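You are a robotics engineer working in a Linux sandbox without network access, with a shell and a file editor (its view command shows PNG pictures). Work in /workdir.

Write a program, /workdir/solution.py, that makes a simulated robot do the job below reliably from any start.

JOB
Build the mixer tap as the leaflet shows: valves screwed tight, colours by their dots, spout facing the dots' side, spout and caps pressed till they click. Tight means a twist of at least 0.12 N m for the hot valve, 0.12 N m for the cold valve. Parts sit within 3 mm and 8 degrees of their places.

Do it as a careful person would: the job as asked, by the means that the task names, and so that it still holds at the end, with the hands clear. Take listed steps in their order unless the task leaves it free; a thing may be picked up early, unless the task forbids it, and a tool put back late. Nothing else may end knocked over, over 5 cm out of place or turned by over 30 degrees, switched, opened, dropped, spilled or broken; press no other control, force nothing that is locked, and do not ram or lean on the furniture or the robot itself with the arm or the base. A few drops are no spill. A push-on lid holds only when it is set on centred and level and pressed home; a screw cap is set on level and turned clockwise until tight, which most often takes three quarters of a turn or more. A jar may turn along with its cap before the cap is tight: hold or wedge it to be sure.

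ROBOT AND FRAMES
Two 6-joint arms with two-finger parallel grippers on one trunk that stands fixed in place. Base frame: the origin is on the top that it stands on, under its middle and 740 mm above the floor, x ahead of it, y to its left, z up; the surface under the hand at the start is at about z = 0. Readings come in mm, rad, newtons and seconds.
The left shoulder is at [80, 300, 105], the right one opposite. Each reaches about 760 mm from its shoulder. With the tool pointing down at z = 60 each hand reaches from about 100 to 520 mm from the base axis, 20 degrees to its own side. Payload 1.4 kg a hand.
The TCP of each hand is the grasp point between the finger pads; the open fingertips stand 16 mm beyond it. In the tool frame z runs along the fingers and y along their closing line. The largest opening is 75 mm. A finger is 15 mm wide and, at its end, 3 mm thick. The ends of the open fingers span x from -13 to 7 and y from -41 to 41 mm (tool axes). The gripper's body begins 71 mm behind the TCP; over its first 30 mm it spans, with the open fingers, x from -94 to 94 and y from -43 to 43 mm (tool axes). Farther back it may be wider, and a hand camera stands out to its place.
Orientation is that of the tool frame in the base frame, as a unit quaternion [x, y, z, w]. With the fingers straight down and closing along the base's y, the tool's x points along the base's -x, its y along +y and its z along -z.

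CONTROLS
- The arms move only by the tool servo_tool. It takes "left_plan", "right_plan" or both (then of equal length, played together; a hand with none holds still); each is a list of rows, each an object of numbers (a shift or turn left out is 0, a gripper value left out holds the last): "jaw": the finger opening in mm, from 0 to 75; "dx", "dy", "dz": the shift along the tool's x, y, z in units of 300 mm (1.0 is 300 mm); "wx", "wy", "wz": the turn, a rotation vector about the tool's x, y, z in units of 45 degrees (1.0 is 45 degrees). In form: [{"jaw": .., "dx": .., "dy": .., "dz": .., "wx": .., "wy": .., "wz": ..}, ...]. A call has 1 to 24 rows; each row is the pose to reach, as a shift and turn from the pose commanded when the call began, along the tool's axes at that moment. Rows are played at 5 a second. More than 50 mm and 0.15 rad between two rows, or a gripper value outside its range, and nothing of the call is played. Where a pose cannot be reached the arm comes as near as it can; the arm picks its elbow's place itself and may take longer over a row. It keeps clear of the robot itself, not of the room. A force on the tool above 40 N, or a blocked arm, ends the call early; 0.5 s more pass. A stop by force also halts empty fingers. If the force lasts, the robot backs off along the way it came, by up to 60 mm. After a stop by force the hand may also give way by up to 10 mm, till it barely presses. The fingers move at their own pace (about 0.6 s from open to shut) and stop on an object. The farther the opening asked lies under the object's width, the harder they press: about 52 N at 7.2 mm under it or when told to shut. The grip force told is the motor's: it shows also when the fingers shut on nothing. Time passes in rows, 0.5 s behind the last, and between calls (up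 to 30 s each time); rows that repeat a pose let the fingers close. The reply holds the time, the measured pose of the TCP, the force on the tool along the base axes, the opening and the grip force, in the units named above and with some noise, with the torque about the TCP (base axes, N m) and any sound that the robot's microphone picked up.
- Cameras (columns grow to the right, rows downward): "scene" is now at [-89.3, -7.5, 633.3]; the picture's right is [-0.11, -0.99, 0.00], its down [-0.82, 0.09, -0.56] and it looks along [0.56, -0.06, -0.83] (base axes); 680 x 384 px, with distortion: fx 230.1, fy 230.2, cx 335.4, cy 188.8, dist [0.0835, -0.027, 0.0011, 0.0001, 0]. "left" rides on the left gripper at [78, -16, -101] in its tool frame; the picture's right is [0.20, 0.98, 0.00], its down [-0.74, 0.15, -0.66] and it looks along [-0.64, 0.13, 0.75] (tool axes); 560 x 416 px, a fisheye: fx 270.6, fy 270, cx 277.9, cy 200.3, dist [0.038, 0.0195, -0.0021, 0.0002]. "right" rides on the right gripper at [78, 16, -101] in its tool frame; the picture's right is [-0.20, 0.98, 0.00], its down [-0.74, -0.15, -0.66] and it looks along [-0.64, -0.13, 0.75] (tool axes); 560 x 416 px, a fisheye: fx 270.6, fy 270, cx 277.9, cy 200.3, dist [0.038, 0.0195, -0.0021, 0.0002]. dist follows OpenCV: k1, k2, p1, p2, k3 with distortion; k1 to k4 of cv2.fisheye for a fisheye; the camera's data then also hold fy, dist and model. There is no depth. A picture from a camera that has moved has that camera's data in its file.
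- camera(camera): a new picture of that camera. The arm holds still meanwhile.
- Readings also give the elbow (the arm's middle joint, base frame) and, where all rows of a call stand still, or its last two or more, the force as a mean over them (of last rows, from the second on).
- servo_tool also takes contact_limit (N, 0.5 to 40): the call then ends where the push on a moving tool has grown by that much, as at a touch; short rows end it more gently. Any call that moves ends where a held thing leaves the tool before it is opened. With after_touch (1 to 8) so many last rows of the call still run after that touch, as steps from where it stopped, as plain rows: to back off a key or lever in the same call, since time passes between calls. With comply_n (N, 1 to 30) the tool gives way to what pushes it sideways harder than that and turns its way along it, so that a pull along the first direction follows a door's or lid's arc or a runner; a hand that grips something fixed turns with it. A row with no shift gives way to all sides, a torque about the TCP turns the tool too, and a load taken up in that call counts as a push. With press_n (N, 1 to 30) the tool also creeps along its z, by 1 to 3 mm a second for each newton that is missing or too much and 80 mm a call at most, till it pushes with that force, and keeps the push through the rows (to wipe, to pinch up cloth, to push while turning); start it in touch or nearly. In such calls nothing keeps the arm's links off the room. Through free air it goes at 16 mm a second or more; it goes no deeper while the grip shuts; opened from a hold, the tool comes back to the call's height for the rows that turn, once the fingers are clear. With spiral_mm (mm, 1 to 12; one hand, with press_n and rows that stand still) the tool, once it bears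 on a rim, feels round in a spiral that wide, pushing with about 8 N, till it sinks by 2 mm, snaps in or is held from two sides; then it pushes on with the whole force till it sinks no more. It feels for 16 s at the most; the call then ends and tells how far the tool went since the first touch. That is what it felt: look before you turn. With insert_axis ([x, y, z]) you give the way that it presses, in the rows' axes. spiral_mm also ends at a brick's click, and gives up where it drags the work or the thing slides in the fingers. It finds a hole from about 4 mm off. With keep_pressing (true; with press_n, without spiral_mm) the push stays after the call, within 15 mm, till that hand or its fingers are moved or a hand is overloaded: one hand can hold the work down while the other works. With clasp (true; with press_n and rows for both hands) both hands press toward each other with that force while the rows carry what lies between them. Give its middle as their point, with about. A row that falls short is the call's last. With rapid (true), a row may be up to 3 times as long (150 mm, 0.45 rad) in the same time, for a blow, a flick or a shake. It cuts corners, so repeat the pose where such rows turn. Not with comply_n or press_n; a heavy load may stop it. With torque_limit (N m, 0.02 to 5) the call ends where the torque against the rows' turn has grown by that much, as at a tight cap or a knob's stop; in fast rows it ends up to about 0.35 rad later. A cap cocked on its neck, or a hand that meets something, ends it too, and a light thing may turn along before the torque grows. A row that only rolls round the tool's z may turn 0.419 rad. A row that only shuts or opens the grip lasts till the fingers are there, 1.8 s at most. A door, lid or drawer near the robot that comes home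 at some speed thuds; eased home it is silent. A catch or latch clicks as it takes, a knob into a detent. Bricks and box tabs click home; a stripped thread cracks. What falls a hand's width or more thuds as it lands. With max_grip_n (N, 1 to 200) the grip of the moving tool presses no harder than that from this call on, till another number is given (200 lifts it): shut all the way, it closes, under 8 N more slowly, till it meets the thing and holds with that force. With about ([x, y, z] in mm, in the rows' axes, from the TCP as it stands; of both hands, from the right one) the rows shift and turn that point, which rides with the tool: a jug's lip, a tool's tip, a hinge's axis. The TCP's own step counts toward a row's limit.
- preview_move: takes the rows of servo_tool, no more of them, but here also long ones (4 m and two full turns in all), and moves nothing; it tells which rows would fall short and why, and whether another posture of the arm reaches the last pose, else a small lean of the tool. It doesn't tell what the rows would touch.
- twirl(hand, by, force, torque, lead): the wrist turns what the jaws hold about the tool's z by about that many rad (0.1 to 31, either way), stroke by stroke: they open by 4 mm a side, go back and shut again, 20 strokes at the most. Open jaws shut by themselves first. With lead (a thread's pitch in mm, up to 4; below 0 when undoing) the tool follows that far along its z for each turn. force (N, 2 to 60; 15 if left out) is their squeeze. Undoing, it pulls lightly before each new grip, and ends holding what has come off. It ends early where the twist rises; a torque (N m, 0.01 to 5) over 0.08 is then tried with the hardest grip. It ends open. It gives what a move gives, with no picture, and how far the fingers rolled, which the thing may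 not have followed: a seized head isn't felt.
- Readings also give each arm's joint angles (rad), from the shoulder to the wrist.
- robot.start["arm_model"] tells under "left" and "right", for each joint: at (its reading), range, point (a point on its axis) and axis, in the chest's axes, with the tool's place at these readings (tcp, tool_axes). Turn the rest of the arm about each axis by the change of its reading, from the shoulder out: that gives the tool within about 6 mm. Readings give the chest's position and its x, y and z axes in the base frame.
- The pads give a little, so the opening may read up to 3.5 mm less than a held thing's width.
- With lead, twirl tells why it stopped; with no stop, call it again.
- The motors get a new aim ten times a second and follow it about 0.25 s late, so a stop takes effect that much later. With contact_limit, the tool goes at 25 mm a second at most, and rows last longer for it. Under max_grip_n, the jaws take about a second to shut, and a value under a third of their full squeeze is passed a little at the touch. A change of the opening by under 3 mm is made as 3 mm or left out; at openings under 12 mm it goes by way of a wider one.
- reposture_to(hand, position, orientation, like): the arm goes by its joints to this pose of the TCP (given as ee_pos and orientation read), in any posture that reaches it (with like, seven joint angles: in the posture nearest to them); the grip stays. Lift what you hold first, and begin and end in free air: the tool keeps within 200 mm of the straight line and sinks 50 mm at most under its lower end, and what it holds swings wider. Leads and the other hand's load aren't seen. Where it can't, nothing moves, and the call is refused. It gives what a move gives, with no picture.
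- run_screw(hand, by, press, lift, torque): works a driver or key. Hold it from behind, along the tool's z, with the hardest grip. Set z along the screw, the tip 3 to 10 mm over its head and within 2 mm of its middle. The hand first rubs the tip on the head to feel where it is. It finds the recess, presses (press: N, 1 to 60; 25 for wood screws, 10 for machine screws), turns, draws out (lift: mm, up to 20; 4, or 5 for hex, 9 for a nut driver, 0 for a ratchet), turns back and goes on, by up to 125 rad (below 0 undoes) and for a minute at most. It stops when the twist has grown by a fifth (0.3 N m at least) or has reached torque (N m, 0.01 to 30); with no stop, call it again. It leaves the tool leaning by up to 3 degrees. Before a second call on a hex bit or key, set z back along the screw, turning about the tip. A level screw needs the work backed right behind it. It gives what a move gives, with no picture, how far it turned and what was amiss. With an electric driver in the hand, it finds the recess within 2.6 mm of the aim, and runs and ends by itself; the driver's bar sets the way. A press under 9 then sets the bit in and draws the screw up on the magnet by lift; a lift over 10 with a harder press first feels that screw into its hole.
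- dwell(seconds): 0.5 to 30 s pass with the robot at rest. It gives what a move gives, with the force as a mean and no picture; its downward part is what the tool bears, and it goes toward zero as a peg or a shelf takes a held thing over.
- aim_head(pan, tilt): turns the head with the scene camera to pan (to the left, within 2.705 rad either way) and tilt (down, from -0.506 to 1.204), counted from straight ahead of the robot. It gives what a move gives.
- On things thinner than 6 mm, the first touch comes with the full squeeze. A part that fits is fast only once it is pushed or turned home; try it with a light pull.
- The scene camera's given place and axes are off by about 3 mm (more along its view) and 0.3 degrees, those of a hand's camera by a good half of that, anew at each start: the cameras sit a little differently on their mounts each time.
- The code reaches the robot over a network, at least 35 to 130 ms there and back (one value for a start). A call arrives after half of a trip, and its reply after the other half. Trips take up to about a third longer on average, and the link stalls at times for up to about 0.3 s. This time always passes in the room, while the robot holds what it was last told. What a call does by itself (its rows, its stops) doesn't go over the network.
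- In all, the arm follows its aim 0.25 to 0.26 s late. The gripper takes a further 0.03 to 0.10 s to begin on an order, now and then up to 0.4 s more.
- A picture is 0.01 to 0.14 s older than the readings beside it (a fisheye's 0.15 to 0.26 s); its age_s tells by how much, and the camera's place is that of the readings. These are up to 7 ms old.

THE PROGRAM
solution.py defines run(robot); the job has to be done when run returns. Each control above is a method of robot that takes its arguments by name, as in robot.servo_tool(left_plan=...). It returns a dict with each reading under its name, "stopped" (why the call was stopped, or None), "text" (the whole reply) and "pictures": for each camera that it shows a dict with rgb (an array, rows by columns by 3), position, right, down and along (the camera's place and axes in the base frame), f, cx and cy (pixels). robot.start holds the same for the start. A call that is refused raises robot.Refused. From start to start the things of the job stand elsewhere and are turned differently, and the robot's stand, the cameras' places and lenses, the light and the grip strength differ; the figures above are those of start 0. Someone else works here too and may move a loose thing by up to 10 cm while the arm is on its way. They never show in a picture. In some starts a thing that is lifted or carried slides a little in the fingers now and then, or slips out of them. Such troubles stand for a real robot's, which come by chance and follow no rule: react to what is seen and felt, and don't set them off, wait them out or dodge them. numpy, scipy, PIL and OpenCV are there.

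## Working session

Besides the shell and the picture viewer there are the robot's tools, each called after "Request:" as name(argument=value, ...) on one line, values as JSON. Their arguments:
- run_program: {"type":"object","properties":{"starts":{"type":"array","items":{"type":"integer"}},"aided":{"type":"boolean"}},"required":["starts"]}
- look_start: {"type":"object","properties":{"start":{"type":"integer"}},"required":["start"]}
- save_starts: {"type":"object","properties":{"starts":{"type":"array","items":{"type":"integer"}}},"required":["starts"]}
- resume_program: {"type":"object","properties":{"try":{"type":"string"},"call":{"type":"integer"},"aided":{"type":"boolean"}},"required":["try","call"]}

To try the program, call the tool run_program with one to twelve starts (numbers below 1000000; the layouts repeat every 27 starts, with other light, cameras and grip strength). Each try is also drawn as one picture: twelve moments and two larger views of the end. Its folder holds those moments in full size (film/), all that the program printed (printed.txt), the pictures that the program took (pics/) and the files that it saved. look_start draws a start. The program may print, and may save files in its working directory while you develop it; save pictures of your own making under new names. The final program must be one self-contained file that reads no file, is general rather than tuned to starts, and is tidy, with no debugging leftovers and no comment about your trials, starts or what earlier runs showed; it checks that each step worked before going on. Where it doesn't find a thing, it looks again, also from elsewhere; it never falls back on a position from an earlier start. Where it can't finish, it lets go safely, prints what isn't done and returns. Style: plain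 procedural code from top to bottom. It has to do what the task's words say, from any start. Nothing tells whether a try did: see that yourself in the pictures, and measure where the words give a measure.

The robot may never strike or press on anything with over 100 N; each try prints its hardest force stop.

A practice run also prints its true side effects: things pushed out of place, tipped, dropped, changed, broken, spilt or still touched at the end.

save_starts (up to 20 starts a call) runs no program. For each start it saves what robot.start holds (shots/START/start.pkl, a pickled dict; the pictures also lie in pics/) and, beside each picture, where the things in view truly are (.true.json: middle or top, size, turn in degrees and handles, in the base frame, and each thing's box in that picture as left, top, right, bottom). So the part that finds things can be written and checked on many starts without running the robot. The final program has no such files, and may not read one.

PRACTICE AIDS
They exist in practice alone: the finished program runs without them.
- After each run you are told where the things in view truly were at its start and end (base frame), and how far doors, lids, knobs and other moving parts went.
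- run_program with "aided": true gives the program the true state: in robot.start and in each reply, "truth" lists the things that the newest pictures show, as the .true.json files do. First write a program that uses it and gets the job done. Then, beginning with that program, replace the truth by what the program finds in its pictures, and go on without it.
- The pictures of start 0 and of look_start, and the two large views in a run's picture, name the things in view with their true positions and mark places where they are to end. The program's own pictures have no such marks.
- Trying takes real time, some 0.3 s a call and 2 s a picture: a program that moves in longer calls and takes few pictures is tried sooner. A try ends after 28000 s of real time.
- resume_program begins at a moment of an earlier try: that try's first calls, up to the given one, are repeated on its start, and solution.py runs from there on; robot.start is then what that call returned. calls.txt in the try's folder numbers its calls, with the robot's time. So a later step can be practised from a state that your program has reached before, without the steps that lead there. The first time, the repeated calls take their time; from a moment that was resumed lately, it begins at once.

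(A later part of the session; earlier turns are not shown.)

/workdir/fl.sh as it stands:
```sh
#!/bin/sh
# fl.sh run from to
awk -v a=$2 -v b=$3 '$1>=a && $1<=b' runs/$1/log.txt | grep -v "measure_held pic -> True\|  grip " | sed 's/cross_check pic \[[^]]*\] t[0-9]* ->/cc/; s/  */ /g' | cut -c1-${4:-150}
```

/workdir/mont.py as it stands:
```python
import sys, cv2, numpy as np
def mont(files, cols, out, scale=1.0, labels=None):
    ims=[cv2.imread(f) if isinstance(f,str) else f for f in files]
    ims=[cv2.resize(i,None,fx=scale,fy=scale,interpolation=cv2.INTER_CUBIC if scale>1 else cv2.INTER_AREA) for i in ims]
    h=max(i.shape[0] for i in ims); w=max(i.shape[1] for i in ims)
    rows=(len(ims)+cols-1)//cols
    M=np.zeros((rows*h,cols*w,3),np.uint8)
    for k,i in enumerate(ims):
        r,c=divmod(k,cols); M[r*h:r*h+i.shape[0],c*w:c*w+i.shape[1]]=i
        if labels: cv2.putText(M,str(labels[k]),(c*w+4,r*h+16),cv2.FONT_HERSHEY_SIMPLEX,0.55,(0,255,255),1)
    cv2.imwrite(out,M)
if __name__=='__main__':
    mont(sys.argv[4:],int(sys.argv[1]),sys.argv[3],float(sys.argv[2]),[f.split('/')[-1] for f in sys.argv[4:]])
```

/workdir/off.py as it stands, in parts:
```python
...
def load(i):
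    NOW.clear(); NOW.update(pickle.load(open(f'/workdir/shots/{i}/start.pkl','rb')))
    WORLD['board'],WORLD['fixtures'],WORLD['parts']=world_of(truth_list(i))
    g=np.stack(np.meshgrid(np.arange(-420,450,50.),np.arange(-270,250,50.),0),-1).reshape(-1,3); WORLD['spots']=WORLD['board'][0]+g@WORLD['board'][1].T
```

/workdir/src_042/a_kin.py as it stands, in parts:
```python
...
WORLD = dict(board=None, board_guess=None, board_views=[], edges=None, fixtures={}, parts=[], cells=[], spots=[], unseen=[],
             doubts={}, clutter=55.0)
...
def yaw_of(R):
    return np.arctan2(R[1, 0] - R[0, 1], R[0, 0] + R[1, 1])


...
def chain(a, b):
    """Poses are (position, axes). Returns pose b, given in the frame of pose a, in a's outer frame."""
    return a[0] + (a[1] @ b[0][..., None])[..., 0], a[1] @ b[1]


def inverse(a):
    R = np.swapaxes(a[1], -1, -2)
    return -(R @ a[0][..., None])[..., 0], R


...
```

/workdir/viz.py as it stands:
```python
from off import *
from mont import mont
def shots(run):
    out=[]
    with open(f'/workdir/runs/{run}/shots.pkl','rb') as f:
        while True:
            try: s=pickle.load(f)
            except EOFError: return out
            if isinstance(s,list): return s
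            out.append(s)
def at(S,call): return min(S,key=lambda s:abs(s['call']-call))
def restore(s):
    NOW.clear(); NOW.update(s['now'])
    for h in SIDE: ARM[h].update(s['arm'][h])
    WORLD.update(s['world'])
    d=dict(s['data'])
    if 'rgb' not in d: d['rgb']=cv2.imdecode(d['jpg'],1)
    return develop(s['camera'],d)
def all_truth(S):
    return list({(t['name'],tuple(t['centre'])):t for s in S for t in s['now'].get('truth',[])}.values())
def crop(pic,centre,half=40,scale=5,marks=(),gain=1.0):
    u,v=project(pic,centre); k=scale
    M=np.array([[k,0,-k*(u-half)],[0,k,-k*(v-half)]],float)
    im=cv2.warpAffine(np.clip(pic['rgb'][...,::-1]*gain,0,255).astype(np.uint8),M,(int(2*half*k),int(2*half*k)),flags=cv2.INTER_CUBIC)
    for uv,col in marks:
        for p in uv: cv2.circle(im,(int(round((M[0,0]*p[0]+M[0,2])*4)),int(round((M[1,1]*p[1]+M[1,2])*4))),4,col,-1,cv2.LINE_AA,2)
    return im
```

Request:
run_program(starts=[4,6,8,16,0,1], aided=true)

```text
start 4: the program ran to its end; ended at 621 s after 236 calls; force stops 0; side effects: none; picture: runs/043_start4/film.png
truly, at the start (base frame, mm): valve cover middle [361.0, 182.0, 13.0], turned 154.0 degrees; cross handle middle [356.0, -150.0, 9.0], turned -159.0 degrees; valve cover middle [275.0, 101.0, 13.0], turned -24.0 degrees; cross handle middle [246.0, -141.0, 9.0], turned 80.0 degrees; hot valve middle [456.0, -136.0, 11.0], turned 100.0 degrees; index cap middle [57.0, 65.0, 6.0], turned 126.0 degrees; cold valve middle [613.0, -135.0, 11.0], turned 7.0 degrees; index cap middle [530.0, 2.0, 6.0], turned 30.0 degrees; spout middle [160.0, -107.0, 88.0], turned 180.0 degrees; tap leaflet middle [420.0, -340.0, 133.0], turned -174.0 degrees
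truly, at the end (base frame, mm): valve cover middle [361.0, 182.0, 13.0], turned 154.0 degrees; cross handle middle [356.0, -150.0, 9.0], turned -159.0 degrees; valve cover middle [275.0, 101.0, 13.0], turned -24.0 degrees; cross handle middle [246.0, -141.0, 9.0], turned 80.0 degrees; hot valve middle [435.0, 0.0, 77.0], turned 77.0 degrees; index cap middle [57.0, 65.0, 6.0], turned 126.0 degrees; cold valve middle [619.0, -135.0, 11.0], turned 14.0 degrees; index cap middle [530.0, 2.0, 6.0], turned 30.0 degrees; spout middle [160.0, -107.0, 88.0], turned 180.0 degrees
Not done: cold valve, hot cover, cold cover, hot handle, cold handle, hot cap, cold cap, spout

start 6: the program ran to its end; ended at 1545 s after 870 calls; force stops 3, the hardest at 44 N; side effects: none; picture: runs/043_start6/film.png
truly, at the start (base frame, mm): valve cover middle [462.0, 328.0, 13.0], turned 50.0 degrees; cross handle middle [324.0, 293.0, 9.0], turned -82.0 degrees; valve cover middle [177.0, -111.0, 13.0], turned -169.0 degrees; cross handle middle [226.0, 253.0, 9.0], turned 128.0 degrees; hot valve middle [550.0, 157.0, 11.0], turned -77.0 degrees; index cap middle [182.0, 71.0, 6.0], turned 111.0 degrees; cold valve middle [726.0, 131.0, 11.0], turned -134.0 degrees; index cap middle [447.0, 420.0, 6.0], turned -136.0 degrees; spout middle [295.0, -69.0, 88.0], turned -135.0 degrees; tap leaflet middle [567.0, -113.0, 133.0], turned -135.0 degrees
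truly, at the end (base frame, mm): valve cover middle [308.0, 96.0, 75.0], turned -117.0 degrees; cross handle middle [308.0, 96.0, 97.0], turned -42.0 degrees; valve cover middle [414.0, 202.0, 75.0], turned -137.0 degrees; cross handle middle [413.0, 202.0, 97.0], turned 45.0 degrees; index cap middle [414.0, 202.0, 113.0], turned -99.0 degrees; index cap middle [308.0, 95.0, 113.0], turned 119.0 degrees; spout middle [330.0, 178.0, 123.0], turned -134.0 degrees
The tap is built.

start 8: the program ran to its end; ended at 1004 s after 467 calls; force stops 1, the hardest at 40 N; side effects: none; picture: runs/043_start8/film.png
truly, at the start (base frame, mm): valve cover middle [191.0, -62.0, 13.0], turned 42.0 degrees; cross handle middle [114.0, -18.0, 9.0], turned -150.0 degrees; valve cover middle [745.0, -275.0, 13.0], turned 113.0 degrees; cross handle middle [336.0, -363.0, 9.0], turned -33.0 degrees; hot valve middle [354.0, -89.0, 11.0], turned 66.0 degrees; index cap middle [534.0, -511.0, 6.0], turned 28.0 degrees; cold valve middle [297.0, -28.0, 42.0], turned 100.0 degrees; index cap middle [139.0, -81.0, 6.0], turned 37.0 degrees; spout middle [599.0, -306.0, 88.0], turned -45.0 degrees; tap leaflet middle [593.0, -11.0, 133.0], turned -45.0 degrees
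truly, at the end (base frame, mm): valve cover middle [329.0, -187.0, 75.0], turned -138.0 degrees; cross handle middle [114.0, -18.0, 9.0], turned -150.0 degrees; valve cover middle [745.0, -275.0, 13.0], turned 113.0 degrees; cross handle middle [336.0, -363.0, 9.0], turned -33.0 degrees; hot valve middle [329.0, -187.0, 77.0], turned 2.0 degrees; index cap middle [534.0, -511.0, 6.0], turned 28.0 degrees; cold valve middle [435.0, -293.0, 77.0], turned 10.0 degrees; index cap middle [139.0, -81.0, 6.0], turned 37.0 degrees; spout middle [346.0, -268.0, 123.0], turned -51.0 degrees
Not done: cold cover, hot handle, cold handle, hot cap, cold cap, spout

start 16: the program ran to its end; ended at 1607 s after 906 calls; force stops 1, the hardest at 41 N; side effects: none; picture: runs/043_start16/film.png
truly, at the start (base frame, mm): valve cover middle [304.0, 135.0, 13.0], turned 114.0 degrees; cross handle middle [195.0, -82.0, 9.0], turned 60.0 degrees; valve cover middle [452.0, -170.0, 13.0], turned -93.0 degrees; cross handle middle [537.0, -182.0, 9.0], turned 174.0 degrees; hot valve middle [234.0, -4.0, 11.0], turned 163.0 degrees; index cap middle [730.0, -6.0, 6.0], turned 115.0 degrees; cold valve middle [177.0, 44.0, 11.0], turned 161.0 degrees; index cap middle [89.0, -43.0, 6.0], turned 135.0 degrees; spout middle [640.0, 107.0, 88.0], turned 0.0 degrees; tap leaflet middle [487.0, 354.0, 133.0], turned 1.0 degrees
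truly, at the end (base frame, mm): valve cover middle [366.0, 0.0, 75.0], turned -142.0 degrees; cross handle middle [365.0, 0.0, 97.0], turned 89.0 degrees; valve cover middle [515.0, 0.0, 75.0], turned -152.0 degrees; cross handle middle [515.0, 0.0, 97.0], turned 177.0 degrees; index cap middle [365.0, 0.0, 113.0], turned 78.0 degrees; index cap middle [515.0, 0.0, 113.0], turned -15.0 degrees; spout middle [438.0, -43.0, 123.0], turned -2.0 degrees
The tap is built.

start 0: the program ran to its end; ended at 1317 s after 705 calls; force stops 0; side effects: none; picture: runs/043_start0/film.png
truly, at the start (base frame, mm): valve cover middle [269.0, 278.0, 13.0], turned -43.0 degrees; cross handle middle [773.0, 263.0, 9.0], turned 146.0 degrees; valve cover middle [363.0, 332.0, 13.0], turned 164.0 degrees; cross handle middle [153.0, 114.0, 9.0], turned 32.0 degrees; hot valve middle [514.0, 249.0, 11.0], turned -153.0 degrees; index cap middle [148.0, -147.0, 6.0], turned 49.0 degrees; cold valve middle [562.0, 321.0, 11.0], turned -90.0 degrees; index cap middle [496.0, 410.0, 6.0], turned -43.0 degrees; spout middle [295.0, -69.0, 88.0], turned -135.0 degrees; tap leaflet middle [565.0, 35.0, 133.0], turned -139.0 degrees
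truly, at the end (base frame, mm): valve cover middle [414.0, 202.0, 75.0], turned -133.0 degrees; cross handle middle [307.0, 96.0, 97.0], turned 134.0 degrees; valve cover middle [308.0, 96.0, 75.0], turned 134.0 degrees; cross handle middle [413.0, 202.0, 97.0], turned 137.0 degrees; index cap middle [414.0, 202.0, 113.0], turned -176.0 degrees; index cap middle [308.0, 95.0, 113.0], turned -89.0 degrees; spout middle [330.0, 179.0, 123.0], turned -135.0 degrees
The tap is built.

start 1: the program ran to its end; ended at 1447 s after 801 calls; force stops 1, the hardest at 47 N; side effects: none; picture: runs/043_start1/film.png
truly, at the start (base frame, mm): valve cover middle [399.0, 325.0, 13.0], turned -24.0 degrees; cross handle middle [599.0, 221.0, 9.0], turned -46.0 degrees; valve cover middle [303.0, -82.0, 13.0], turned -9.0 degrees; cross handle middle [175.0, 197.0, 9.0], turned -112.0 degrees; hot valve middle [396.0, 221.0, 11.0], turned -8.0 degrees; index cap middle [-62.0, -72.0, 6.0], turned 146.0 degrees; cold valve middle [477.0, 367.0, 11.0], turned -41.0 degrees; index cap middle [525.0, 437.0, 6.0], turned -129.0 degrees; spout middle [189.0, -104.0, 88.0], turned -135.0 degrees; tap leaflet middle [565.0, -37.0, 133.0], turned -131.0 degrees
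truly, at the end (base frame, mm): valve cover middle [308.0, 167.0, 75.0], turned 4.0 degrees; cross handle middle [201.0, 60.0, 97.0], turned -46.0 degrees; valve cover middle [201.0, 60.0, 75.0], turned 36.0 degrees; cross handle middle [308.0, 166.0, 97.0], turned -47.0 degrees; index cap middle [308.0, 166.0, 113.0], turned 161.0 degrees; index cap middle [202.0, 60.0, 113.0], turned 109.0 degrees; spout middle [224.0, 143.0, 123.0], turned -135.0 degrees
The tap is built.
```

```bash
cd /workdir; python3 summ.py 043
```

```text
043_start0 o4 calls 705 cpu 132 | 74:va-ho L~ h? h? o L miss@123 z-0.3 | 187:va-co L~ pick_up!198 o L~ o L w c? z0.12 | 306:co-ho L z-0.4 | 358:co-co L z-0.6 | 405:ha-ho L w z-0.3/2 | 448:ha-co L drag@448 p4 p4 p4 p4 p4 p4 o L w miss@514 z-0.2/1 | 543:ca-ho L held@551 w c? w c? h? c? snap F21 z-1.1 | 594:ca-co L w snap F0 z-1.0 | 632:sp-No R w w z1.57/-1 true0 t0 snap F16 z-5.5/-1 | 693:sq-ha o z-0.1/3 | 699:sq-ha o z-0.6/-1
043_start1 o11 calls 801 cpu 136 | 90:va-ho L~ reach@92 o L w c? z0.62 | 199:va-co L~ o L w miss@264 miss@283 w STOP@300(the force on the tool passed its limit a) pspiral miss@304 w c? w h? pspiral z0.43 | 378:co-ho L z-0.4 | 426:co-co R z-1.1 | 475:ha-ho L w z-0.3/-4 | 526:ha-co L w z-0.2/0 | 580:ca-ho R w snap F24 z-0.7 | 646:ca-co L w snap F12 z-1.0 | 694:sp-No R w miss@735 w z1.31/-1 true0 t1 snap F20 z-1.8/-0 | 775:sq-ha o z0.20/-1 | 780:sq-ha o z-0.0/-12 o z-0.3/-12 take_again@785 o z0.35/1
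043_start4 o8 calls 236 cpu 79 | 86:va-ho R~ o L z-0.0 | 216:va-co R~ STOP@231(the held thing left the tool; the comman) pick_up!231 o NOPLAN FAILED
043_start6 o4 calls 870 cpu 141 | 74:va-ho L~ o L w miss@136 c? z-0.5 | 203:va-co L drag@203 p4 p4 p4 p4 p4 p4 o L~ o L STOP@256(the force on the tool passed its limit a) held@256 pick_up!258 o L held@270 pick_up!272 o L STOP@281(the force on the tool passed its limit a) held@281 pick_up!283 o L held@293 pick_up!295 o L held@304 pick_up!306 o L held@315 pick_up!317 o L pick_up!332 o L h? miss@370 miss@390 pspiral z0.11 | 458:co-ho L z-0.5 | 505:co-co L z-1.4 | 552:ha-ho L w z-0.9/-0 | 597:ha-co L w z-0.5/0 | 649:ca-ho L w w snap F16 z-3.3 | 703:ca-co L w snap F24 z-1.6 | 757:sp-No R w w z3.57/0 true0 t1 STOP@816(the force on the tool passed its limit a) F27 z-4.9/-1 press_again@820 take_again@820 w z1.52/-0 true0 t2 snap F25 press_again!856 z-4.0/1 | 857:sq-ha o z-0.0/1 | 862:sq-ha o z-0.7/4 o z-0.4/1
043_start8 o27 calls 467 cpu 97 | 127:va-ho R STOP@128(the force on the tool passed its limit a) pick_up!128 R miss@157 z0.27 | 220:va-co R w c? w c? c? miss@252 c? c? miss@269 c? pspiral c? z-0.2 | 349:co-ho R z-0.9 | 396:co-co NOPLAN | 396:sp-No-Tr R refit!398 w w miss@430 w w w NOPLAN FAILED
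043_start16 o4 calls 906 cpu 112 | 69:va-ho L z-0.2 | 165:va-co L~ o R w h? z-0.3 | 347:co-ho L z-0.2 | 400:co-co R z-0.7 | 451:ha-ho R w z0.34/1 | 496:ha-co R w miss@528 z-0.4/-0 | 558:ca-ho R drag@558 p4 p4 o R drag@574 p4 p4 p4 p4 p4 o R drag@597 p4 p4 p4 o R drag@614 p4 p4 p4 p4 p4 o R pick_up!647 o R w snap F22 z-1.7 | 707:ca-co R w snap F17 z-2.1 | 762:sp-No L w miss@803 miss@823 miss@845 w z0.39/2 w z0.80/-1 true-2 t1 STOP@891(the force on the tool passed its limit a) snap F21 z-4.1/0 | 895:sq-ha o z-0.5/-5 o z0.38/-9 o z0.09/-0 | 901:sq-ha o z-0.6/-2
```

```bash
cd /workdir; ./fl.sh 043_start4 216 240 260; echo; ./fl.sh 043_start6 203 345 230; echo; ./fl.sh 043_start8 120 132 260; ./fl.sh 043_start8 396 400 260;  ./fl.sh 043_start8 460 470 260; cat look.py
```

```text
 216 off_seat pic hot valve [436.8 1.2 42. ] t0 -> [-0.01, 0.000, 5.0] 
 216 screw_down -> True 
 216 put_in_place -> True 
 216 mount -> True 
 216 parts [' spout [ 159.8 -149.3 7. ] t0', ' handle [ 246.2 -140.1 -0.2] t0', ' handle [ 356. -150.1 -0.6] t0', ' cover [278.8 101.1 -0.3] t1', 'cold cap [527.4 4.4 0. ] t0', 'hot cap [57.5 63.8 0.9] t0', ' handle [270.1 116.9 0.1] t0', 'cold valve [ 577.2 -
 216 mount valve cold
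 216 plan_for [cold valve [ 577.2 -134.5 14.7] t98] cold -> [cold valve [ 577.2 -134.5 14.7] t98, plan right w46 j62 s-4.0 tool [ 596. -134.2 24.2] lean 8 spot [189.1 99.6 15.9]] 
 216 pick_up cold valve [ 577.2 -134.5 14.7] t98 plan right w46 j62 s-4.0 tool [ 596. -134.2 24.2] lean 8 spot [189.1 99.6 15.9]
 219 refit pic cold valve [ 577.2 -134.5 14.7] t98 -> True 
 228 lower right [ 600.4 -137.7 25.3] t172 6 [-0.1 -0.1 1. ] 8 -> True at [ 599.6 -137.8 22.9] F [4.8 0.9 0.6] w 62.1
 231 STOP stopped in row 1 (right hand): the held thing left the tool; the commanded pose is now the measured one 
 231 pick_up -> False 
 234 look_at [ 597.9 -163.9 0. ] 240 330 -> pic 
 234 plan_for [cold valve [ 585.7 -142.5 15. ] t98] cold -> [None, None] 
 234 mount -> False 
 236 cpu 79.702879037

 203 off_seat pic hot valve [416.4 199.8 42. ] t0 -> [-0.53, 0.001, 5.0] 
 203 screw_down -> True 
 203 put_in_place -> True 
 203 mount -> True 
 203 parts [' spout [327.3 -99.6 7. ] t0', ' handle [227.4 250.6 -0. ] t1', ' handle [323.6 292.3 -0.3] t0', 'cold cap [446.8 418.7 0.4] t0', 'hot cap [183.8 69.8 0.3] t0', ' cover [ 178.8 -111.1 0.3] t1', ' cover [461.3 327. -0.2
 203 mount valve cold
 203 plan_for [cold valve [753.9 153.3 15. ] t97] cold -> [cold valve [753.9 153.3 15. ] t97, plan left drag s7.6 g4.7 tool [690.2 119. 14.2] lean 42 y_z -0.68 shift [ 17.6 -16.5 0. ]] 
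 203 drag cold valve [753.9 153.3 15. ] t97 plan left drag s7.6 g4.7 tool [690.2 119. 14.2] lean 42 y_z -0.68 shift [ 17.6 -16.5 0. ]
 206 refit pic cold valve [753.9 153.3 15. ] t97 -> True 
 212 lower left [689.1 118.7 14.5] t137 -> True at [689. 118.6 15. ] F [ 3.4 -1.4 0.4] w 0.0
 213 PRESS 4 at [690.6 116.8 12.3] F [-0.6 1.2 5.5] w 0.0 []
 214 PRESS 4 at [698.6 112.8 11.9] F [-7.6 4.9 6. ] w 0.0 []
 215 PRESS 4 at [701.5 110.6 11.9] F [-7.7 2.8 4.9] w 0.0 []
 216 PRESS 4 at [704.6 107.7 11.4] F [-9.5 3.9 5.2] w 0.0 []
 217 PRESS 4 at [707.9 105.5 11.6] F [-9. 3.6 5.8] w 0.0 []
 218 PRESS 4 at [710.9 103.5 11.3] F [-7.7 3.6 6.3] w 0.0 []
 220 drag -> None 
 220 inspect cold valve [746. 158.4 15. ] t97
 222 look_at [734.2 125.7 10.5] 150 240 cold valve [746. 158.4 15. ] t97 -> pic 
 222 inspect -> None 
 222 plan_for [cold valve [751.1 159.6 15.2] t98] cold -> [cold valve [751.1 159.6 15.2] t98, plan left w34 j50 s-3.6 tool [731.5 149.3 29.2] lean 54 spot [664.4 236.6 15.9]] 
 222 pick_up cold valve [751.1 159.6 15.2] t98 plan left w34 j50 s-3.6 tool [731.5 149.3 29.2] lean 54 spot [664.4 236.6 15.9]
 231 lower left [731.5 149.3 29.2] t126 6 [-0.8 0.2 0.6] 8 -> True at [732.3 149. 31.2] F [-5. 0.5 -0.5] w 50.2
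 235 measure_held -> True shift [4.1 1.1 1.4] turn [ 1.1 4.9 -4.9]
 235 pick_up -> True 
 235 put_down left [664.4 236.6 15.9] t98
 238 measure_held -> True shift [ 0.4 0.1 -0.2] turn [ 0. 0.6 -0.6]
 243 lower left [642.2 237.5 31.7] t126 -> True at [641.5 237.5 31.1] F [ 1.5 -0.3 -0.8] w 34.2
 245 put_down -> True 
 245 inspect cold valve [664.4 236.6 15.9] t98
 248 look_at [636.8 215.5 11. ] 150 240 cold valve [664.4 236.6 15.9] t98 -> pic 
 248 inspect -> None 
 248 plan_for [cold valve [655.1 241.8 15.5] t98] cold -> [cold valve [655.1 241.8 15.5] t98, plan left w24 j42 s-1.4 tool [629.8 214.9 16.6] lean 46] 
 248 pick_up cold valve [655.1 241.8 15.5] t98 plan left w24 j42 s-1.4 tool [629.8 214.9 16.6] lean 46
 251 refit pic cold valve [655.1 241.8 15.5] t98 -> True 
 256 STOP stopped in row 2 (left hand): the force on the tool passed its limit at 44 N (the readings are from after the stop); the commanded pose is now the measured one 
 256 lower left [628.2 216. 15.6] t134 6 [-0.5 -0.5 0.7] 8 -> False at [613.6 203.3 38.9] F [-10.6 -2.1 10.3] w 42.2
 258 pick_up -> False 
 258 inspect cold valve [654.3 242.1 13.8] t97
 261 look_at [629.7 217.6 9.6] 150 240 cold valve [654.3 242.1 13.8] t97 -> pic 
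 261 inspect -> None 
 261 plan_for [cold valve [656.1 243. 14.6] t98] cold -> [cold valve [656.1 243. 14.6] t98, plan left w24 j42 s-1.5 tool [630.9 215.7 17. ] lean 43] 
 261 pick_up cold valve [656.1 243. 14.6] t98 plan left w24 j42 s-1.5 tool [630.9 215.7 17. ] lean 43
 264 refit pic cold valve [656.1 243. 14.6] t98 -> True 
 270 lower left [631.3 218. 17.7] t140 6 [-0.5 -0.5 0.8] 8 -> False at [619.1 209.6 28.9] F [-13.6 -12.3 29.5] w 42.2
 272 pick_up -> False 
 272 inspect cold valve [657.2 244.5 13.1] t94
 274 look_at [632.8 219.5 10.5] 150 240 cold valve [657.2 244.5 13.1] t94 -> pic 
 274 inspect -> None 
 274 plan_for [cold valve [654.4 240.7 15.1] t97] cold -> [cold valve [654.4 240.7 15.1] t97, plan left w24 j42 s-1.5 tool [629.1 214.4 17.1] lean 43] 
 274 pick_up cold valve [654.4 240.7 15.1] t97 plan left w24 j42 s-1.5 tool [629.1 214.4 17.1] lean 43
 276 refit pic cold valve [654.4 240.7 15.1] t97 -> True 
 281 STOP stopped in row 3 (left hand): the force on the tool passed its limit at 40 N (the readings are from after the stop); the commanded pose is now the measured one 
 281 lower left [627.8 215.6 17. ] t137 6 [-0.5 -0.5 0.7] 8 -> False at [616.9 201.9 40.1] F [ 0.3 -5.8 12. ] w 41.8
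 283 pick_up -> False 
 283 inspect cold valve [653.6 241.4 14.9] t97
 285 look_at [629.1 216.8 10.5] 150 240 cold valve [653.6 241.4 14.9] t97 -> pic 
 285 inspect -> None 
 285 plan_for [cold valve [655. 243.6 15.7] t98] cold -> [cold valve [655. 243.6 15.7] t98, plan left w24 j42 s-2.2 tool [630.7 217.9 17.7] lean 37] 
 285 pick_up cold valve [655. 243.6 15.7] t98 plan left w24 j42 s-2.2 tool [630.7 217.9 17.7] lean 37
 287 refit pic cold valve [655. 243.6 15.7] t98 -> True 
 293 lower left [630.7 216.7 17.6] t145 6 [-0.4 -0.4 0.8] 8 -> False at [617.4 208.9 30.4] F [-11.6 -11.4 28.5] w 42.2
 295 pick_up -> False 
 295 inspect cold valve [655.3 242. 13.8] t95
 297 look_at [631. 217. 10.9] 150 240 cold valve [655.3 242. 13.8] t95 -> pic 
 297 inspect -> None 
 297 plan_for [cold valve [656. 243.4 15.3] t98] cold -> [cold valve [656. 243.4 15.3] t98, plan left w24 j42 s-2.2 tool [631.4 217.3 17.7] lean 37] 
 297 pick_up cold valve [656. 243.4 15.3] t98 plan left w24 j42 s-2.2 tool [631.4 217.3 17.7] lean 37
 299 refit pic cold valve [656. 243.4 15.3] t98 -> True 
 304 lower left [631.4 217.8 18.7] t145 6 [-0.4 -0.4 0.8] 8 -> False at [620.7 208.4 36.4] F [-11. -11.3 25.7] w 41.8
 306 pick_up -> False 
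 306 inspect cold valve [656.4 243.2 14.2] t95
 308 look_at [631.9 218.3 11.4] 150 240 cold valve [656.4 243.2 14.2] t95 -> pic 
 308 inspect -> None 
 308 plan_for [cold valve [654.5 240.6 15.6] t98] cold -> [cold valve [654.5 240.6 15.6] t98, plan left w24 j42 s-2.2 tool [630. 214.9 17.7] lean 37] 
 308 pick_up cold valve [654.5 240.6 15.6] t98 plan left w24 j42 s-2.2 tool [630. 214.9 17.7] lean 37
 310 refit pic cold valve [654.5 240.6 15.6] t98 -> True 
 315 lower left [628.7 215.9 18.2] t143 6 [-0.4 -0.4 0.8] 8 -> False at [615.9 206.6 35.2] F [-15.2 -10.8 26.6] w 42.2
 317 pick_up -> False 
 317 inspect cold valve [653.7 241.1 15.8] t97
 319 look_at [629.3 216.4 11.4] 150 240 cold valve [653.7 241.1 15.8] t97 -> pic 
 319 inspect -> None 
 319 plan_for [cold valve [654.3 240.9 15.3] t98] cold -> [cold valve [654.3 240.9 15.3] t98, plan left w24 j33 s-2.9 tool [627.9 215.4 16.1] lean 48] 
 319 pick_up cold valve [654.3 240.9 15.3] t98 plan left w24 j33 s-2.9 tool [627.9 215.4 16.1] lean 48
 321 refit pic cold valve [654.3 240.9 15.3] t98 -> True 
 329 lower left [625.1 213.4 15.9] t133 6 [-0.6 -0.4 0.7] 8 -> True at [629.8 212. 20.2] F [-4. -6.4 14.9] w 32.3
 332 pick_up -> False 
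 332 inspect cold valve [651.9 238.4 13.9] t96
 334 look_at [627.5 213.6 10.3] 150 240 cold valve [651.9 238.4 13.9] t96 -> pic 
 334 inspect -> None 
 334 plan_for [cold valve [671.7 246.2 14.6] t97] cold -> [cold valve [671.7 246.2 14.6] t97, plan left w24 j33 s-3.0 tool [644.2 222.6 16.9] lean 42] 
 334 pick_up cold valve [671.7 246.2 14.6] t97 plan left w24 j33 s-3.0 tool [644.2 222.6 16.9] lean 42
 336 refit pic cold valve [671.7 246.2 14.6] t97 -> True 
 345 lower left [640.6 222. 17.2] t139 6 [-0.6 -0.3 0.8] 8 -> True at [644.2 220.2 19.8] F [-3. -3.4 8.2] w 32.7

 120 look_at [ 52.6 -165.8 0. ] 240 330 -> pic 
 124 look_at [ 726.1 -260.1 0. ] 240 330 -> pic 
 124 inspect cover [ 750.4 -272.4 -0. ] t1
 127 look_at [ 750.6 -272.3 13. ] 150 240 cover [ 750.4 -272.4 -0. ] t1 -> pic 
 127 inspect -> None 
 127 survey_parts -> True 
 127 parts [' spout [ 632. -274.2 7. ] t0', 'cold valve [298. -28. 7.3] t1', ' cover [191.3 -62. -0.3] t1', 'cold cap [139.8 -80.8 0. ] t0', ' handle [ 338.4 -364.9 -0.1] t0', 'hot valve [390.7 -98.5 14.5] t97', 'hot cap [ 535.1 -510.8 0.2] t0', ' handle [113.
 127 mount valve hot
 127 plan_for [hot valve [390.7 -98.5 14.5] t97] hot -> [hot valve [390.7 -98.5 14.5] t97, plan right w24 j42 s-1.7 tool [356.3 -87. 17.7] lean 37] 
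 127 pick_up hot valve [390.7 -98.5 14.5] t97 plan right w24 j42 s-1.7 tool [356.3 -87. 17.7] lean 37
 128 STOP stopped in row 13 (right hand): the force on the tool passed its limit at 40 N (the readings are from after the stop); the commanded pose is now the measured one 
 128 pick_up -> False 
 128 plan_for [hot valve [390.7 -98.5 14.5] t97] hot -> [hot valve [390.7 -98.5 14.5] t97, plan right w24 j42 s-1.7 tool [356.3 -87. 17.7] lean 37] 
 128 pick_up hot valve [390.7 -98.5 14.5] t97 plan right w24 j42 s-1.7 tool [356.3 -87. 17.7] lean 37
 130 refit pic hot valve [390.7 -98.5 14.5] t97 -> True 
 396 off_seat pic cover [ 331.4 -187.4 62. ] t0 -> [-0.92, 0.000, 5.0] 
 396 put_in_place -> True 
 396 mount -> True 
 396 parts [' spout [ 632. -274.2 7. ] t0', 'cold cap [141. -80.3 0.8] t0', ' handle [ 338.4 -364.9 -0.1] t0', 'hot cap [ 535.1 -510.8 0.2] t0', ' handle [113.5 -17. -0.3] t0', ' cover [ 765.8 -263.5 0. ] t0']
 396 mount cover cold
 396 plan_for [ cover [ 765.8 -263.5 0. ] t0] cold -> [None, None] 
 396 parts [' spout [ 632. -274.2 7. ] t0', 'cold cap [141. -80.3 0.8] t0', ' handle [ 338.4 -364.9 -0.1] t0', 'hot cap [ 535.1 -510.8 0.2] t0', ' handle [113.5 -17. -0.3] t0', ' cover [ 765.8 -263.5 0. ] t0']
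 396 mount spout None True
 396 plan_for [ spout [ 632. -274.2 7. ] t0] None -> [ spout [ 632. -274.2 7. ] t0, plan right w18 j44 s-1.5 tool [ 626.4 -269.1 90.9] lean 74] 
 396 pick_up spout [ 632. -274.2 7. ] t0 plan right w18 j44 s-1.5 tool [ 626.4 -269.1 90.9] lean 74
 398 refit pic spout [ 632. -274.2 7. ] t0 -> False 
 460 observe own -> sd 2.1 b? foot [-1.2 -1.2 45.7] t0.4 y-0.3 [ -6.5 -45.5 124. ] y-7 t1
 461 observe oth -> sd 1.4 b1.6 foot [-0.2 -1. 44.9] t0.4 y-0.3 [ -6.5 -45.5 124. ] y-7 t1
 461 feed -> True 
 463 put_in_place -> True 
 463 mount -> True 
 463 plan_for [ cover [ 765.8 -263.5 0. ] t0] cold -> [None, None] 
 463 mount -> False 
 467 cpu 97.72533589
from viz import *
ims=[]
for a in sys.argv[1:]:
    run,calls,*rest=a.split(':'); S=shots(run); tgt=[float(x) for x in rest[0].split(',')] if rest else None
    for c in calls.split(','):
        s=at(S,int(c)); pic=restore(s); h=s['camera']
        P=chain(WORLD['board'],(np.array(tgt),np.eye(3)))[0] if tgt else true_pose(h,pic['q'])[0]+true_pose(h,pic['q'])[1]@PAD
        half=float(rest[1]) if len(rest)>1 else 55
        im=crop(pic,P,half,190/half); cv2.putText(im,'%s %d'%(run[4:],s['call']),(5,20),0,.6,(0,255,255),2); ims.append(im)
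        print(run,s['call'],s['tag'],[(t['name'][:5],t['centre'],t['tilt']) for t in s['now'].get('truth',[]) if length(np.array(t['centre'])-P)<40])
n=min(4,len(ims))
while len(ims)%n: ims.append(ims[0]*0)
cv2.imwrite('v/a.png',np.vstack([np.hstack(ims[k:k+n]) for k in range(0,len(ims),n)]))
```

```bash
cd /workdir; cat viz.py | head -70; python3 - <<'EOF'
from viz import *
S=shots('043_start6')
ims=[]
for c in (248,251,261,264):
    s=at(S,c); pic=restore(s); print(c,{k:(v[0].round(),round(np.degrees(yaw_of(v[1])))) for k,v in WORLD['fixtures'].items()})
    ims.append(cv2.imdecode(s['data']['jpg'],1)[...,::-1])
cv2.imwrite('v/a.png',np.vstack([np.hstack(ims[:2]),np.hstack(ims[2:])]))
EOF
```

```text
from off import *
from mont import mont
def shots(run):
    out=[]
    with open(f'/workdir/runs/{run}/shots.pkl','rb') as f:
        while True:
            try: s=pickle.load(f)
            except EOFError: return out
            if isinstance(s,list): return s
            out.append(s)
def at(S,call): return min(S,key=lambda s:abs(s['call']-call))
def restore(s):
    NOW.clear(); NOW.update(s['now'])
    for h in SIDE: ARM[h].update(s['arm'][h])
    WORLD.update(s['world'])
    d=dict(s['data'])
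    if 'rgb' not in d: d['rgb']=cv2.imdecode(d['jpg'],1)
    return develop(s['camera'],d)
def all_truth(S):
    return list({(t['name'],tuple(t['centre'])):t for s in S for t in s['now'].get('truth',[])}.values())
def crop(pic,centre,half=40,scale=5,marks=(),gain=1.0):
    u,v=project(pic,centre); k=scale
    M=np.array([[k,0,-k*(u-half)],[0,k,-k*(v-half)]],float)
    im=cv2.warpAffine(np.clip(pic['rgb'][...,::-1]*gain,0,255).astype(np.uint8),M,(int(2*half*k),int(2*half*k)),flags=cv2.INTER_CUBIC)
    for uv,col in marks:
        for p in uv: cv2.circle(im,(int(round((M[0,0]*p[0]+M[0,2])*4)),int(round((M[1,1]*p[1]+M[1,2])*4))),4,col,-1,cv2.LINE_AA,2)
    return im
248 {'board': (array([363., 147.,   0.]), -135), 'leaflet': (array([ 571., -118.,    0.]), -135), 'wall': (array([ 698., -188.,    0.]), -135), 'wall 2': (array([883., 663.,   0.]), -45), 'wall 3': (array([-148., -368.,    0.]), 135), 'stand': (array([ 327., -100.,   -0.]), -135), 'block': (array([760., 575.,   0.]), 136)}
251 {'board': (array([363., 147.,   0.]), -135), 'leaflet': (array([ 571., -118.,    0.]), -135), 'wall': (array([ 698., -188.,    0.]), -135), 'wall 2': (array([883., 663.,   0.]), -45), 'wall 3': (array([-148., -368.,    0.]), 135), 'stand': (array([ 327., -100.,   -0.]), -135), 'block': (array([760., 575.,   0.]), 136)}
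261 {'board': (array([363., 147.,   0.]), -135), 'leaflet': (array([ 571., -118.,    0.]), -135), 'wall': (array([ 698., -188.,    0.]), -135), 'wall 2': (array([883., 663.,   0.]), -45), 'wall 3': (array([-148., -368.,    0.]), 135), 'stand': (array([ 327., -100.,   -0.]), -135), 'block': (array([760., 575.,   0.]), 136)}
264 {'board': (array([363., 147.,   0.]), -135), 'leaflet': (array([ 571., -118.,    0.]), -135), 'wall': (array([ 698., -188.,    0.]), -135), 'wall 2': (array([883., 663.,   0.]), -45), 'wall 3': (array([-148., -368.,    0.]), 135), 'stand': (array([ 327., -100.,   -0.]), -135), 'block': (array([760., 575.,   0.]), 136)}
```

View /workdir/v/a.png

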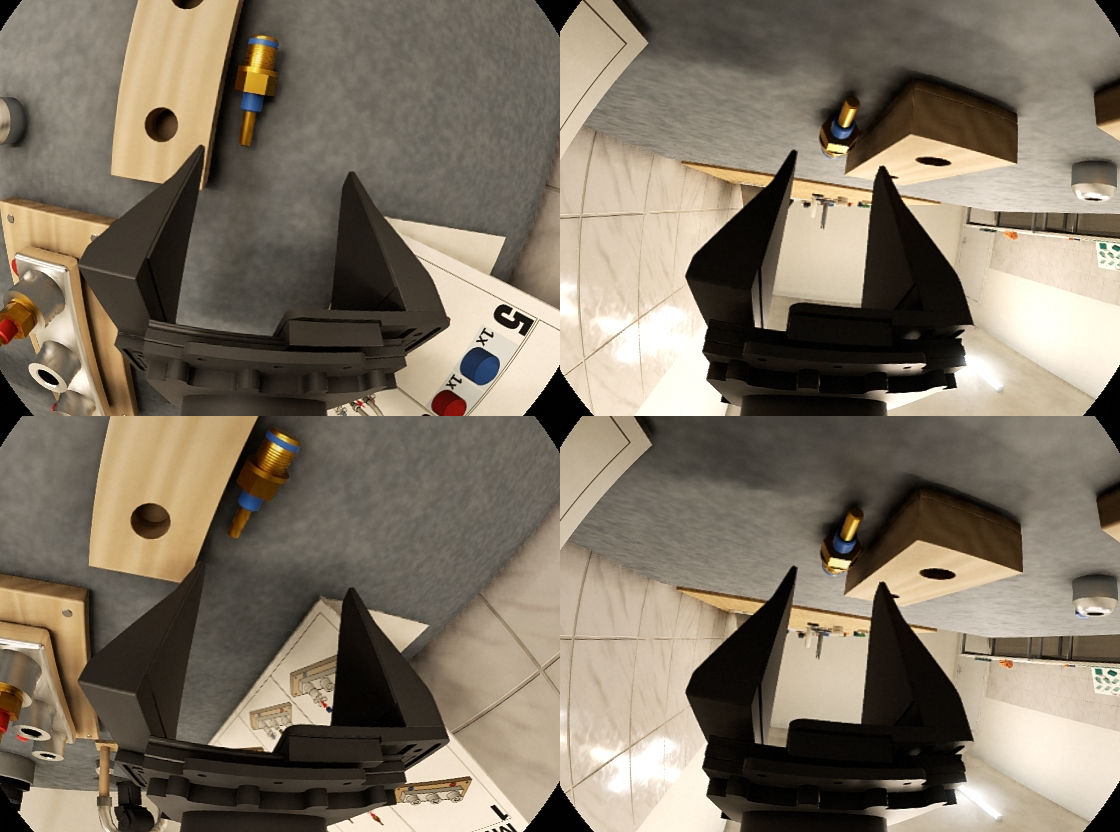

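```bash
cd /workdir; cat src/h_survey.py src/f_search.py; python3 - <<'EOF'
from viz import *
import glob
for d in sorted(glob.glob('runs/04[0-3]*')+glob.glob('runs/03[2-9]*')):
    try:
        A,W,c=pickle.load(open(sorted(glob.glob(d+'/state_*'),key=lambda f:-__import__('os').path.getmtime(f))[0],'rb'))
    except Exception: continue
    b=W['board']; f=W['fixtures']
    print(d[5:],*['%s %s %d'%(k,chain(inverse(b),f[k])[0][:2].round(),np.degrees(yaw_of(chain(inverse(b),f[k])[1]))) for k in('block',) if k in f],end=' | ')
EOF
```

```text
# ------------------------------------------------------------------ survey of the table

PLATES = [solid(arm_foot(hand), [38, 103, 3]) for hand in SIDE]


def find_fixture(pictures, name, turns, least):
    """Looks for a fixture at these turns from the board, and notes it if it shows well enough."""
    yaws = turns + (yaw_of(WORLD["board"][1]) if WORLD["board"] else 0)
    rough = locate(pictures, name, MIDDLE, 600, 5, yaws)[0][1]
    score, pose = locate(pictures, name, rough[0], 14, 2, yaw_of(rough[1]) + np.radians(np.arange(-4, 5)))[0]
    if score > least:
        WORLD["fixtures"][name] = pose
    return score > least


def without(pictures, *names):
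    solids = [s for name in names if name in WORLD["fixtures"] for s in moved(SOLIDS[name], WORLD["fixtures"][name])]
    return [cover_solids(picture, solids) for picture in pictures]


def find_station(pictures):
    """Finds the board, the leaflet, the table's edges and the spout's stand. Beyond the table may be walls."""
    pictures = [cover_solids(picture, POST + PLATES) for picture in pictures]
    if not find_fixture(pictures, "board", np.radians(np.arange(0, 360, 4)), 0.35):
        return False
    board = WORLD["board"] = WORLD["board_guess"] = WORLD["fixtures"]["board"]
    pictures = without(pictures, "board")
    find_fixture(pictures, "leaflet", np.radians(np.arange(-24, 25, 3)), 0.25)
    WORLD["edges"] = [sign * np.array([table_edge(without(pictures, "leaflet"), sign * way) for way in np.eye(3)[:2]])
                      for sign in (-1, 1)]
    (left, front), (right, back) = WORLD["edges"]
    for name, x, y, turned in (("wall", 0, back, 0), ("wall 2", left - 45, 0, 1), ("wall 3", right + 45, 0, -1)):
        WORLD["fixtures"][name] = chain(board, (np.array([x, y, 0]), rot(2, turned * np.pi / 2)))
    cells = WORLD["cells"] = board[0] + patch(np.arange(left + 40, right - 30, 50), np.arange(front + 40, back - 30, 50), 0) @ board[1].T
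    WORLD["spots"] = cells[(length(cells - board[0]) < 480) & on_table(cells, 85)]
    find_fixture(pictures, "stand", YAWS[::6], 0.3)
    find_fixture(without(pictures, "stand"), "block", YAWS[:7:6], 0.45)
    return "stand" in WORLD["fixtures"] and "leaflet" in WORLD["fixtures"]


def survey_station():
    """Looks over the table with the head, and again from other angles if something stays unfound."""
    pictures = []
    for pans, tilt in (((-0.65, 0.0, 0.65), 1.0), ((-1.0, -0.3, 0.3, 1.0), 0.8), ((-0.5, 0.5), 1.2)):
        for pan in pans:
            call("aim_head", pan=pan, tilt=tilt)
            pictures.append(photograph("scene"))
        if find_station(pictures):
            break
    return "stand" in WORLD["fixtures"]


# ------------------------------------------------------------------ coarse search by material

def patch(xs, ys, z):
    return np.stack(np.meshgrid(xs, ys, float(z)), -1).reshape(-1, 3)


def circle(radius, z, count, first=0.0):
    a = first + np.linspace(0, 2 * np.pi, count, endpoint=False)
    return np.c_[radius * np.cos(a), radius * np.sin(a), np.full(count, float(z))]


def frame(half_x, half_y, count):
    return np.vstack([patch(np.linspace(-half_x, half_x, count), [-half_y, half_y], 0),
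                      patch([-half_x, half_x], [-half_y / 2, half_y / 2], 0)])


def on_leaflet(xs, heights):
    return np.vstack([patch(xs, [-96.5 + 0.505 * z], z) for z in heights])


# Groups of (material, weight, points) about a thing's middle. A lying valve points its stem along x.
PATTERNS = {
    "board": [("wood", 0.4, np.vstack([patch([-128, -105, -45, -15, 15, 45, 105, 128], [-46], 15),
                                       patch(np.linspace(-128, 128, 6), [47], 15), patch([-126, 126], [-20, 20], 15)])),
              ("table", 0.3, frame(146, 66, 7)), ("red", 0.15, circle(3, 15, 3) + [-75, -41, 0]),
              ("blue", 0.15, circle(3, 15, 3) + [75, -41, 0])],
    "leaflet": [("paper", 0.5, on_leaflet(np.linspace(-202, 202, 11), [6])), ("paper", 0.15, on_leaflet([-204, 204], [50, 110, 170])),
                ("table", 0.25, patch(np.linspace(-200, 200, 9), [-104], 0)), ("table", 0.1, on_leaflet([-219, 219], [6, 30]))],
    "block": [("wood", 0.65, np.vstack([patch([-68, -40, -13, 13, 40, 68], [-23, 23], 26), patch([-66, 0, 66], [0], 26)])),
              ("table", 0.35, frame(89, 44, 5))],
    "stand": [("wood", 0.3, patch([-28, 0, 28], [-24, 24], 26)), ("wood", 0.2, patch([-14, 14], [-55, -75, -101], 7)),
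              ("wood", 0.1, np.array([[0, -90, 26], [0, -90, 50]])), ("table", -0.15, SPOUT_LINE[1:-1:2].round() + 7 * UP),
              ("table", 0.25, np.vstack([patch([-49, 49], [-15, 15], 0), patch([-32, 32], [-65, -100], 0), patch([0], [44, -120], 0)]))],
    "cover": [("dark", 0.45, circle(3.5, 26, 5)), ("dark", -0.25, circle(11, 24, 8)), ("table", -0.15, circle(11, 24, 8)),
              ("table", 0.15, circle(29, 10, 12))],
    "handle": [("metal", 0.6, np.vstack([circle(r, 10, 4) for r in (8, 15, 21, 25)])),
               ("table", 0.3, np.vstack([circle(r, 10, 4, np.pi / 4) for r in (23, 29)])), ("table", 0.1, circle(38, 10, 8))],
}
for side, colour in (("hot", "red"), ("cold", "blue")):
    PATTERNS[side + " cap"] = [(colour, 0.65, circle(4, 10, 5)), ("table", 0.35, circle(19, 6, 8))]
    PATTERNS[side + " valve"] = [
        ("brass", 0.35, np.vstack([patch([-26, -20], [-5, 0, 5], 14), patch([-13, -6], [-8, 0, 8], 13)])),
        (colour, 0.25, patch([4, 8], [-2, 2], 11)), (colour, 0.05, patch([-31], [-3, 3], 16)), ("brass", 0.1, patch([17, 24, 31], [0], 8)),
        ("brass", -0.25, np.vstack([patch([-27, -8], [-19, 19], 12), patch([8, 24], [-13, 13], 9), patch([-45], [0], 12)]))]
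SEARCH_TURNS = {"board": (360, 4), "handle": (90, 10), "hot valve": (360, 10), "cold valve": (360, 10)}


def cover_solids(picture, solids, grown=3.0):
    """The picture without the areas where these solids show."""
    picture = dict(picture, open=picture["open"].copy())
    for centre, half, R, radius in solids:
        corners = np.vstack([patch([-half[0], half[0]], [-half[1], half[1]], z) for z in (-half[2], half[2])])
        P = centre + (corners[:, None] + circle(radius, 0, 8)).reshape(-1, 3) @ R.T
        cover_up(picture, np.c_[P, np.full(len(P), grown)])
    return picture


def evidence(pictures, P, material):
    """From 1 where the points show this material to -1 where they don't; about 0 where no picture sees them."""
    total, seen = 0, 0
    for picture in pictures:
        uv = project(picture, P)
        known = usable(picture, uv)
        total, seen = total + known * (2 * sample(picture["stuff"][material], uv) - 1), seen + known
    return np.where(seen > 0, total / np.maximum(seen, 1), 0 if material == "table" else -0.3).astype(np.float32)


def on_table(P, margin):
    if WORLD["edges"] is None:
        return np.ones(P.shape[:-1], bool)
    xy = ((P - WORLD["board"][0]) @ WORLD["board"][1])[..., :2]
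    return ((xy > WORLD["edges"][0] + margin) & (xy < WORLD["edges"][1] - margin)).all(-1)


def table_edge(pictures, outward):
    """How far from the board the table's colour ends in one of the board's directions."""
    origin, axes = WORLD["board"]
    distances = np.arange(150, 900, 6.0)
    P = origin + (distances[:, None, None] * outward + np.arange(-330, 450, 10.0)[:, None] * np.abs(outward[[1, 0, 2]])) @ axes.T
    votes = 0
    for picture in pictures:
        uv = project(picture, P)
        bare = sample(cv2.blur(picture["warm"], (5, 5)), uv) < 0.022
        votes = votes + (usable(picture, uv) * np.where(bare, 1, -1)).sum(1)
    return distances[np.argmax(np.cumsum(votes + 0.01))] + 3


def locate(pictures, name, centre, extent, step, yaws=None, count=1):
    """The best places of a pattern within a square of the table, as pairs of score and pose."""
    pattern = PATTERNS[name]
    yaws = np.radians(np.arange(0, *SEARCH_TURNS.get(name, (1, 1)))) if yaws is None else yaws
    inner = int(extent / step)
    pad = int(max(length(points[:, :2]).max() for _, _, points in pattern) / step) + 2
    ticks = np.arange(-inner - pad, inner + pad + 1) * step
    grid = np.stack(np.meshgrid(centre[0] + ticks, centre[1] + ticks, 0, indexing="ij"), -1)[:, :, 0]
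    layers = {(material, z) for material, _, points in pattern for z in points[:, 2]}
    maps = {(material, z): evidence(pictures, grid + z * UP, material) for material, z in layers}
    size = 2 * inner + 1
    best, best_yaw = np.full((size, size), -9, np.float32), np.zeros((size, size))
    for yaw in yaws:
        score = np.zeros((size, size), np.float32)
        for material, weight, points in pattern:
            cells = np.round((points @ rot(2, yaw).T)[:, :2] / step).astype(int) + pad
            score += weight / len(points) * sum(maps[material, z][i:i + size, j:j + size] for (i, j), z in zip(cells, points[:, 2]))
        best_yaw[score > best] = yaw
        best = np.maximum(best, score)
    best, found = cv2.GaussianBlur(best, (0, 0), 0.7), []
    best[~on_table(grid[pad:-pad, pad:-pad], 10)] = -9
    for _ in range(count):
        i, j = np.unravel_index(best.argmax(), best.shape)
        found.append((float(best[i, j]), (grid[i + pad, j + pad], rot(2, best_yaw[i, j]))))
        cv2.circle(best, (int(j), int(i)), int(20 / step), -9, -1)
    return found


033_start1 block [-251.   87.] 179 | 033_start15 block [-248.   89.] 179 | 033_start25 block [-249.   91.] 179 | 033_start3 block [-252.   88.] 179 | 037_start1 block [-252.   87.] 179 | 037_start15 block [-247.   90.] 179 | 037_start25 block [-250.   87.] 179 | 037_start7 block [-251.   89.] 179 | 037_start9 block [-251.   90.] 179 | 038_start7 block [-251.   89.] 179 | 039_start7 block [-251.   89.] 179 | 040_start7 block [-251.   89.] 179 | 041_start16 block [-249.   90.] 178 | 041_start19 block [-252.   87.] 178 | 041_start4 block [-250.   89.] -179 | 041_start5 block [-252.   91.] 179 | 041_start6 block [-588.  -22.] -88 | 041_start8 block [-252.   91.] 179 | 042_start0 block [-250.   90.] -179 | 042_start1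 block [-250.   90.] 179 | 042_start19 block [-249.   89.] -179 | 042_start2 block [-249.   90.] 179 | 042_start4 block [-247.   90.] -179 | 042_start8 block [-252.   91.] -179 | 043_start0 block [-250.   89.] -179 | 043_start1 block [-249.   88.] -179 | 043_start16 block [-251.   90.] 179 | 043_start4 block [-246.   89.] -179 | 043_start6 block [-583.  -22.] -89 | 043_start8 block [-252.   91.] 179 | 
```

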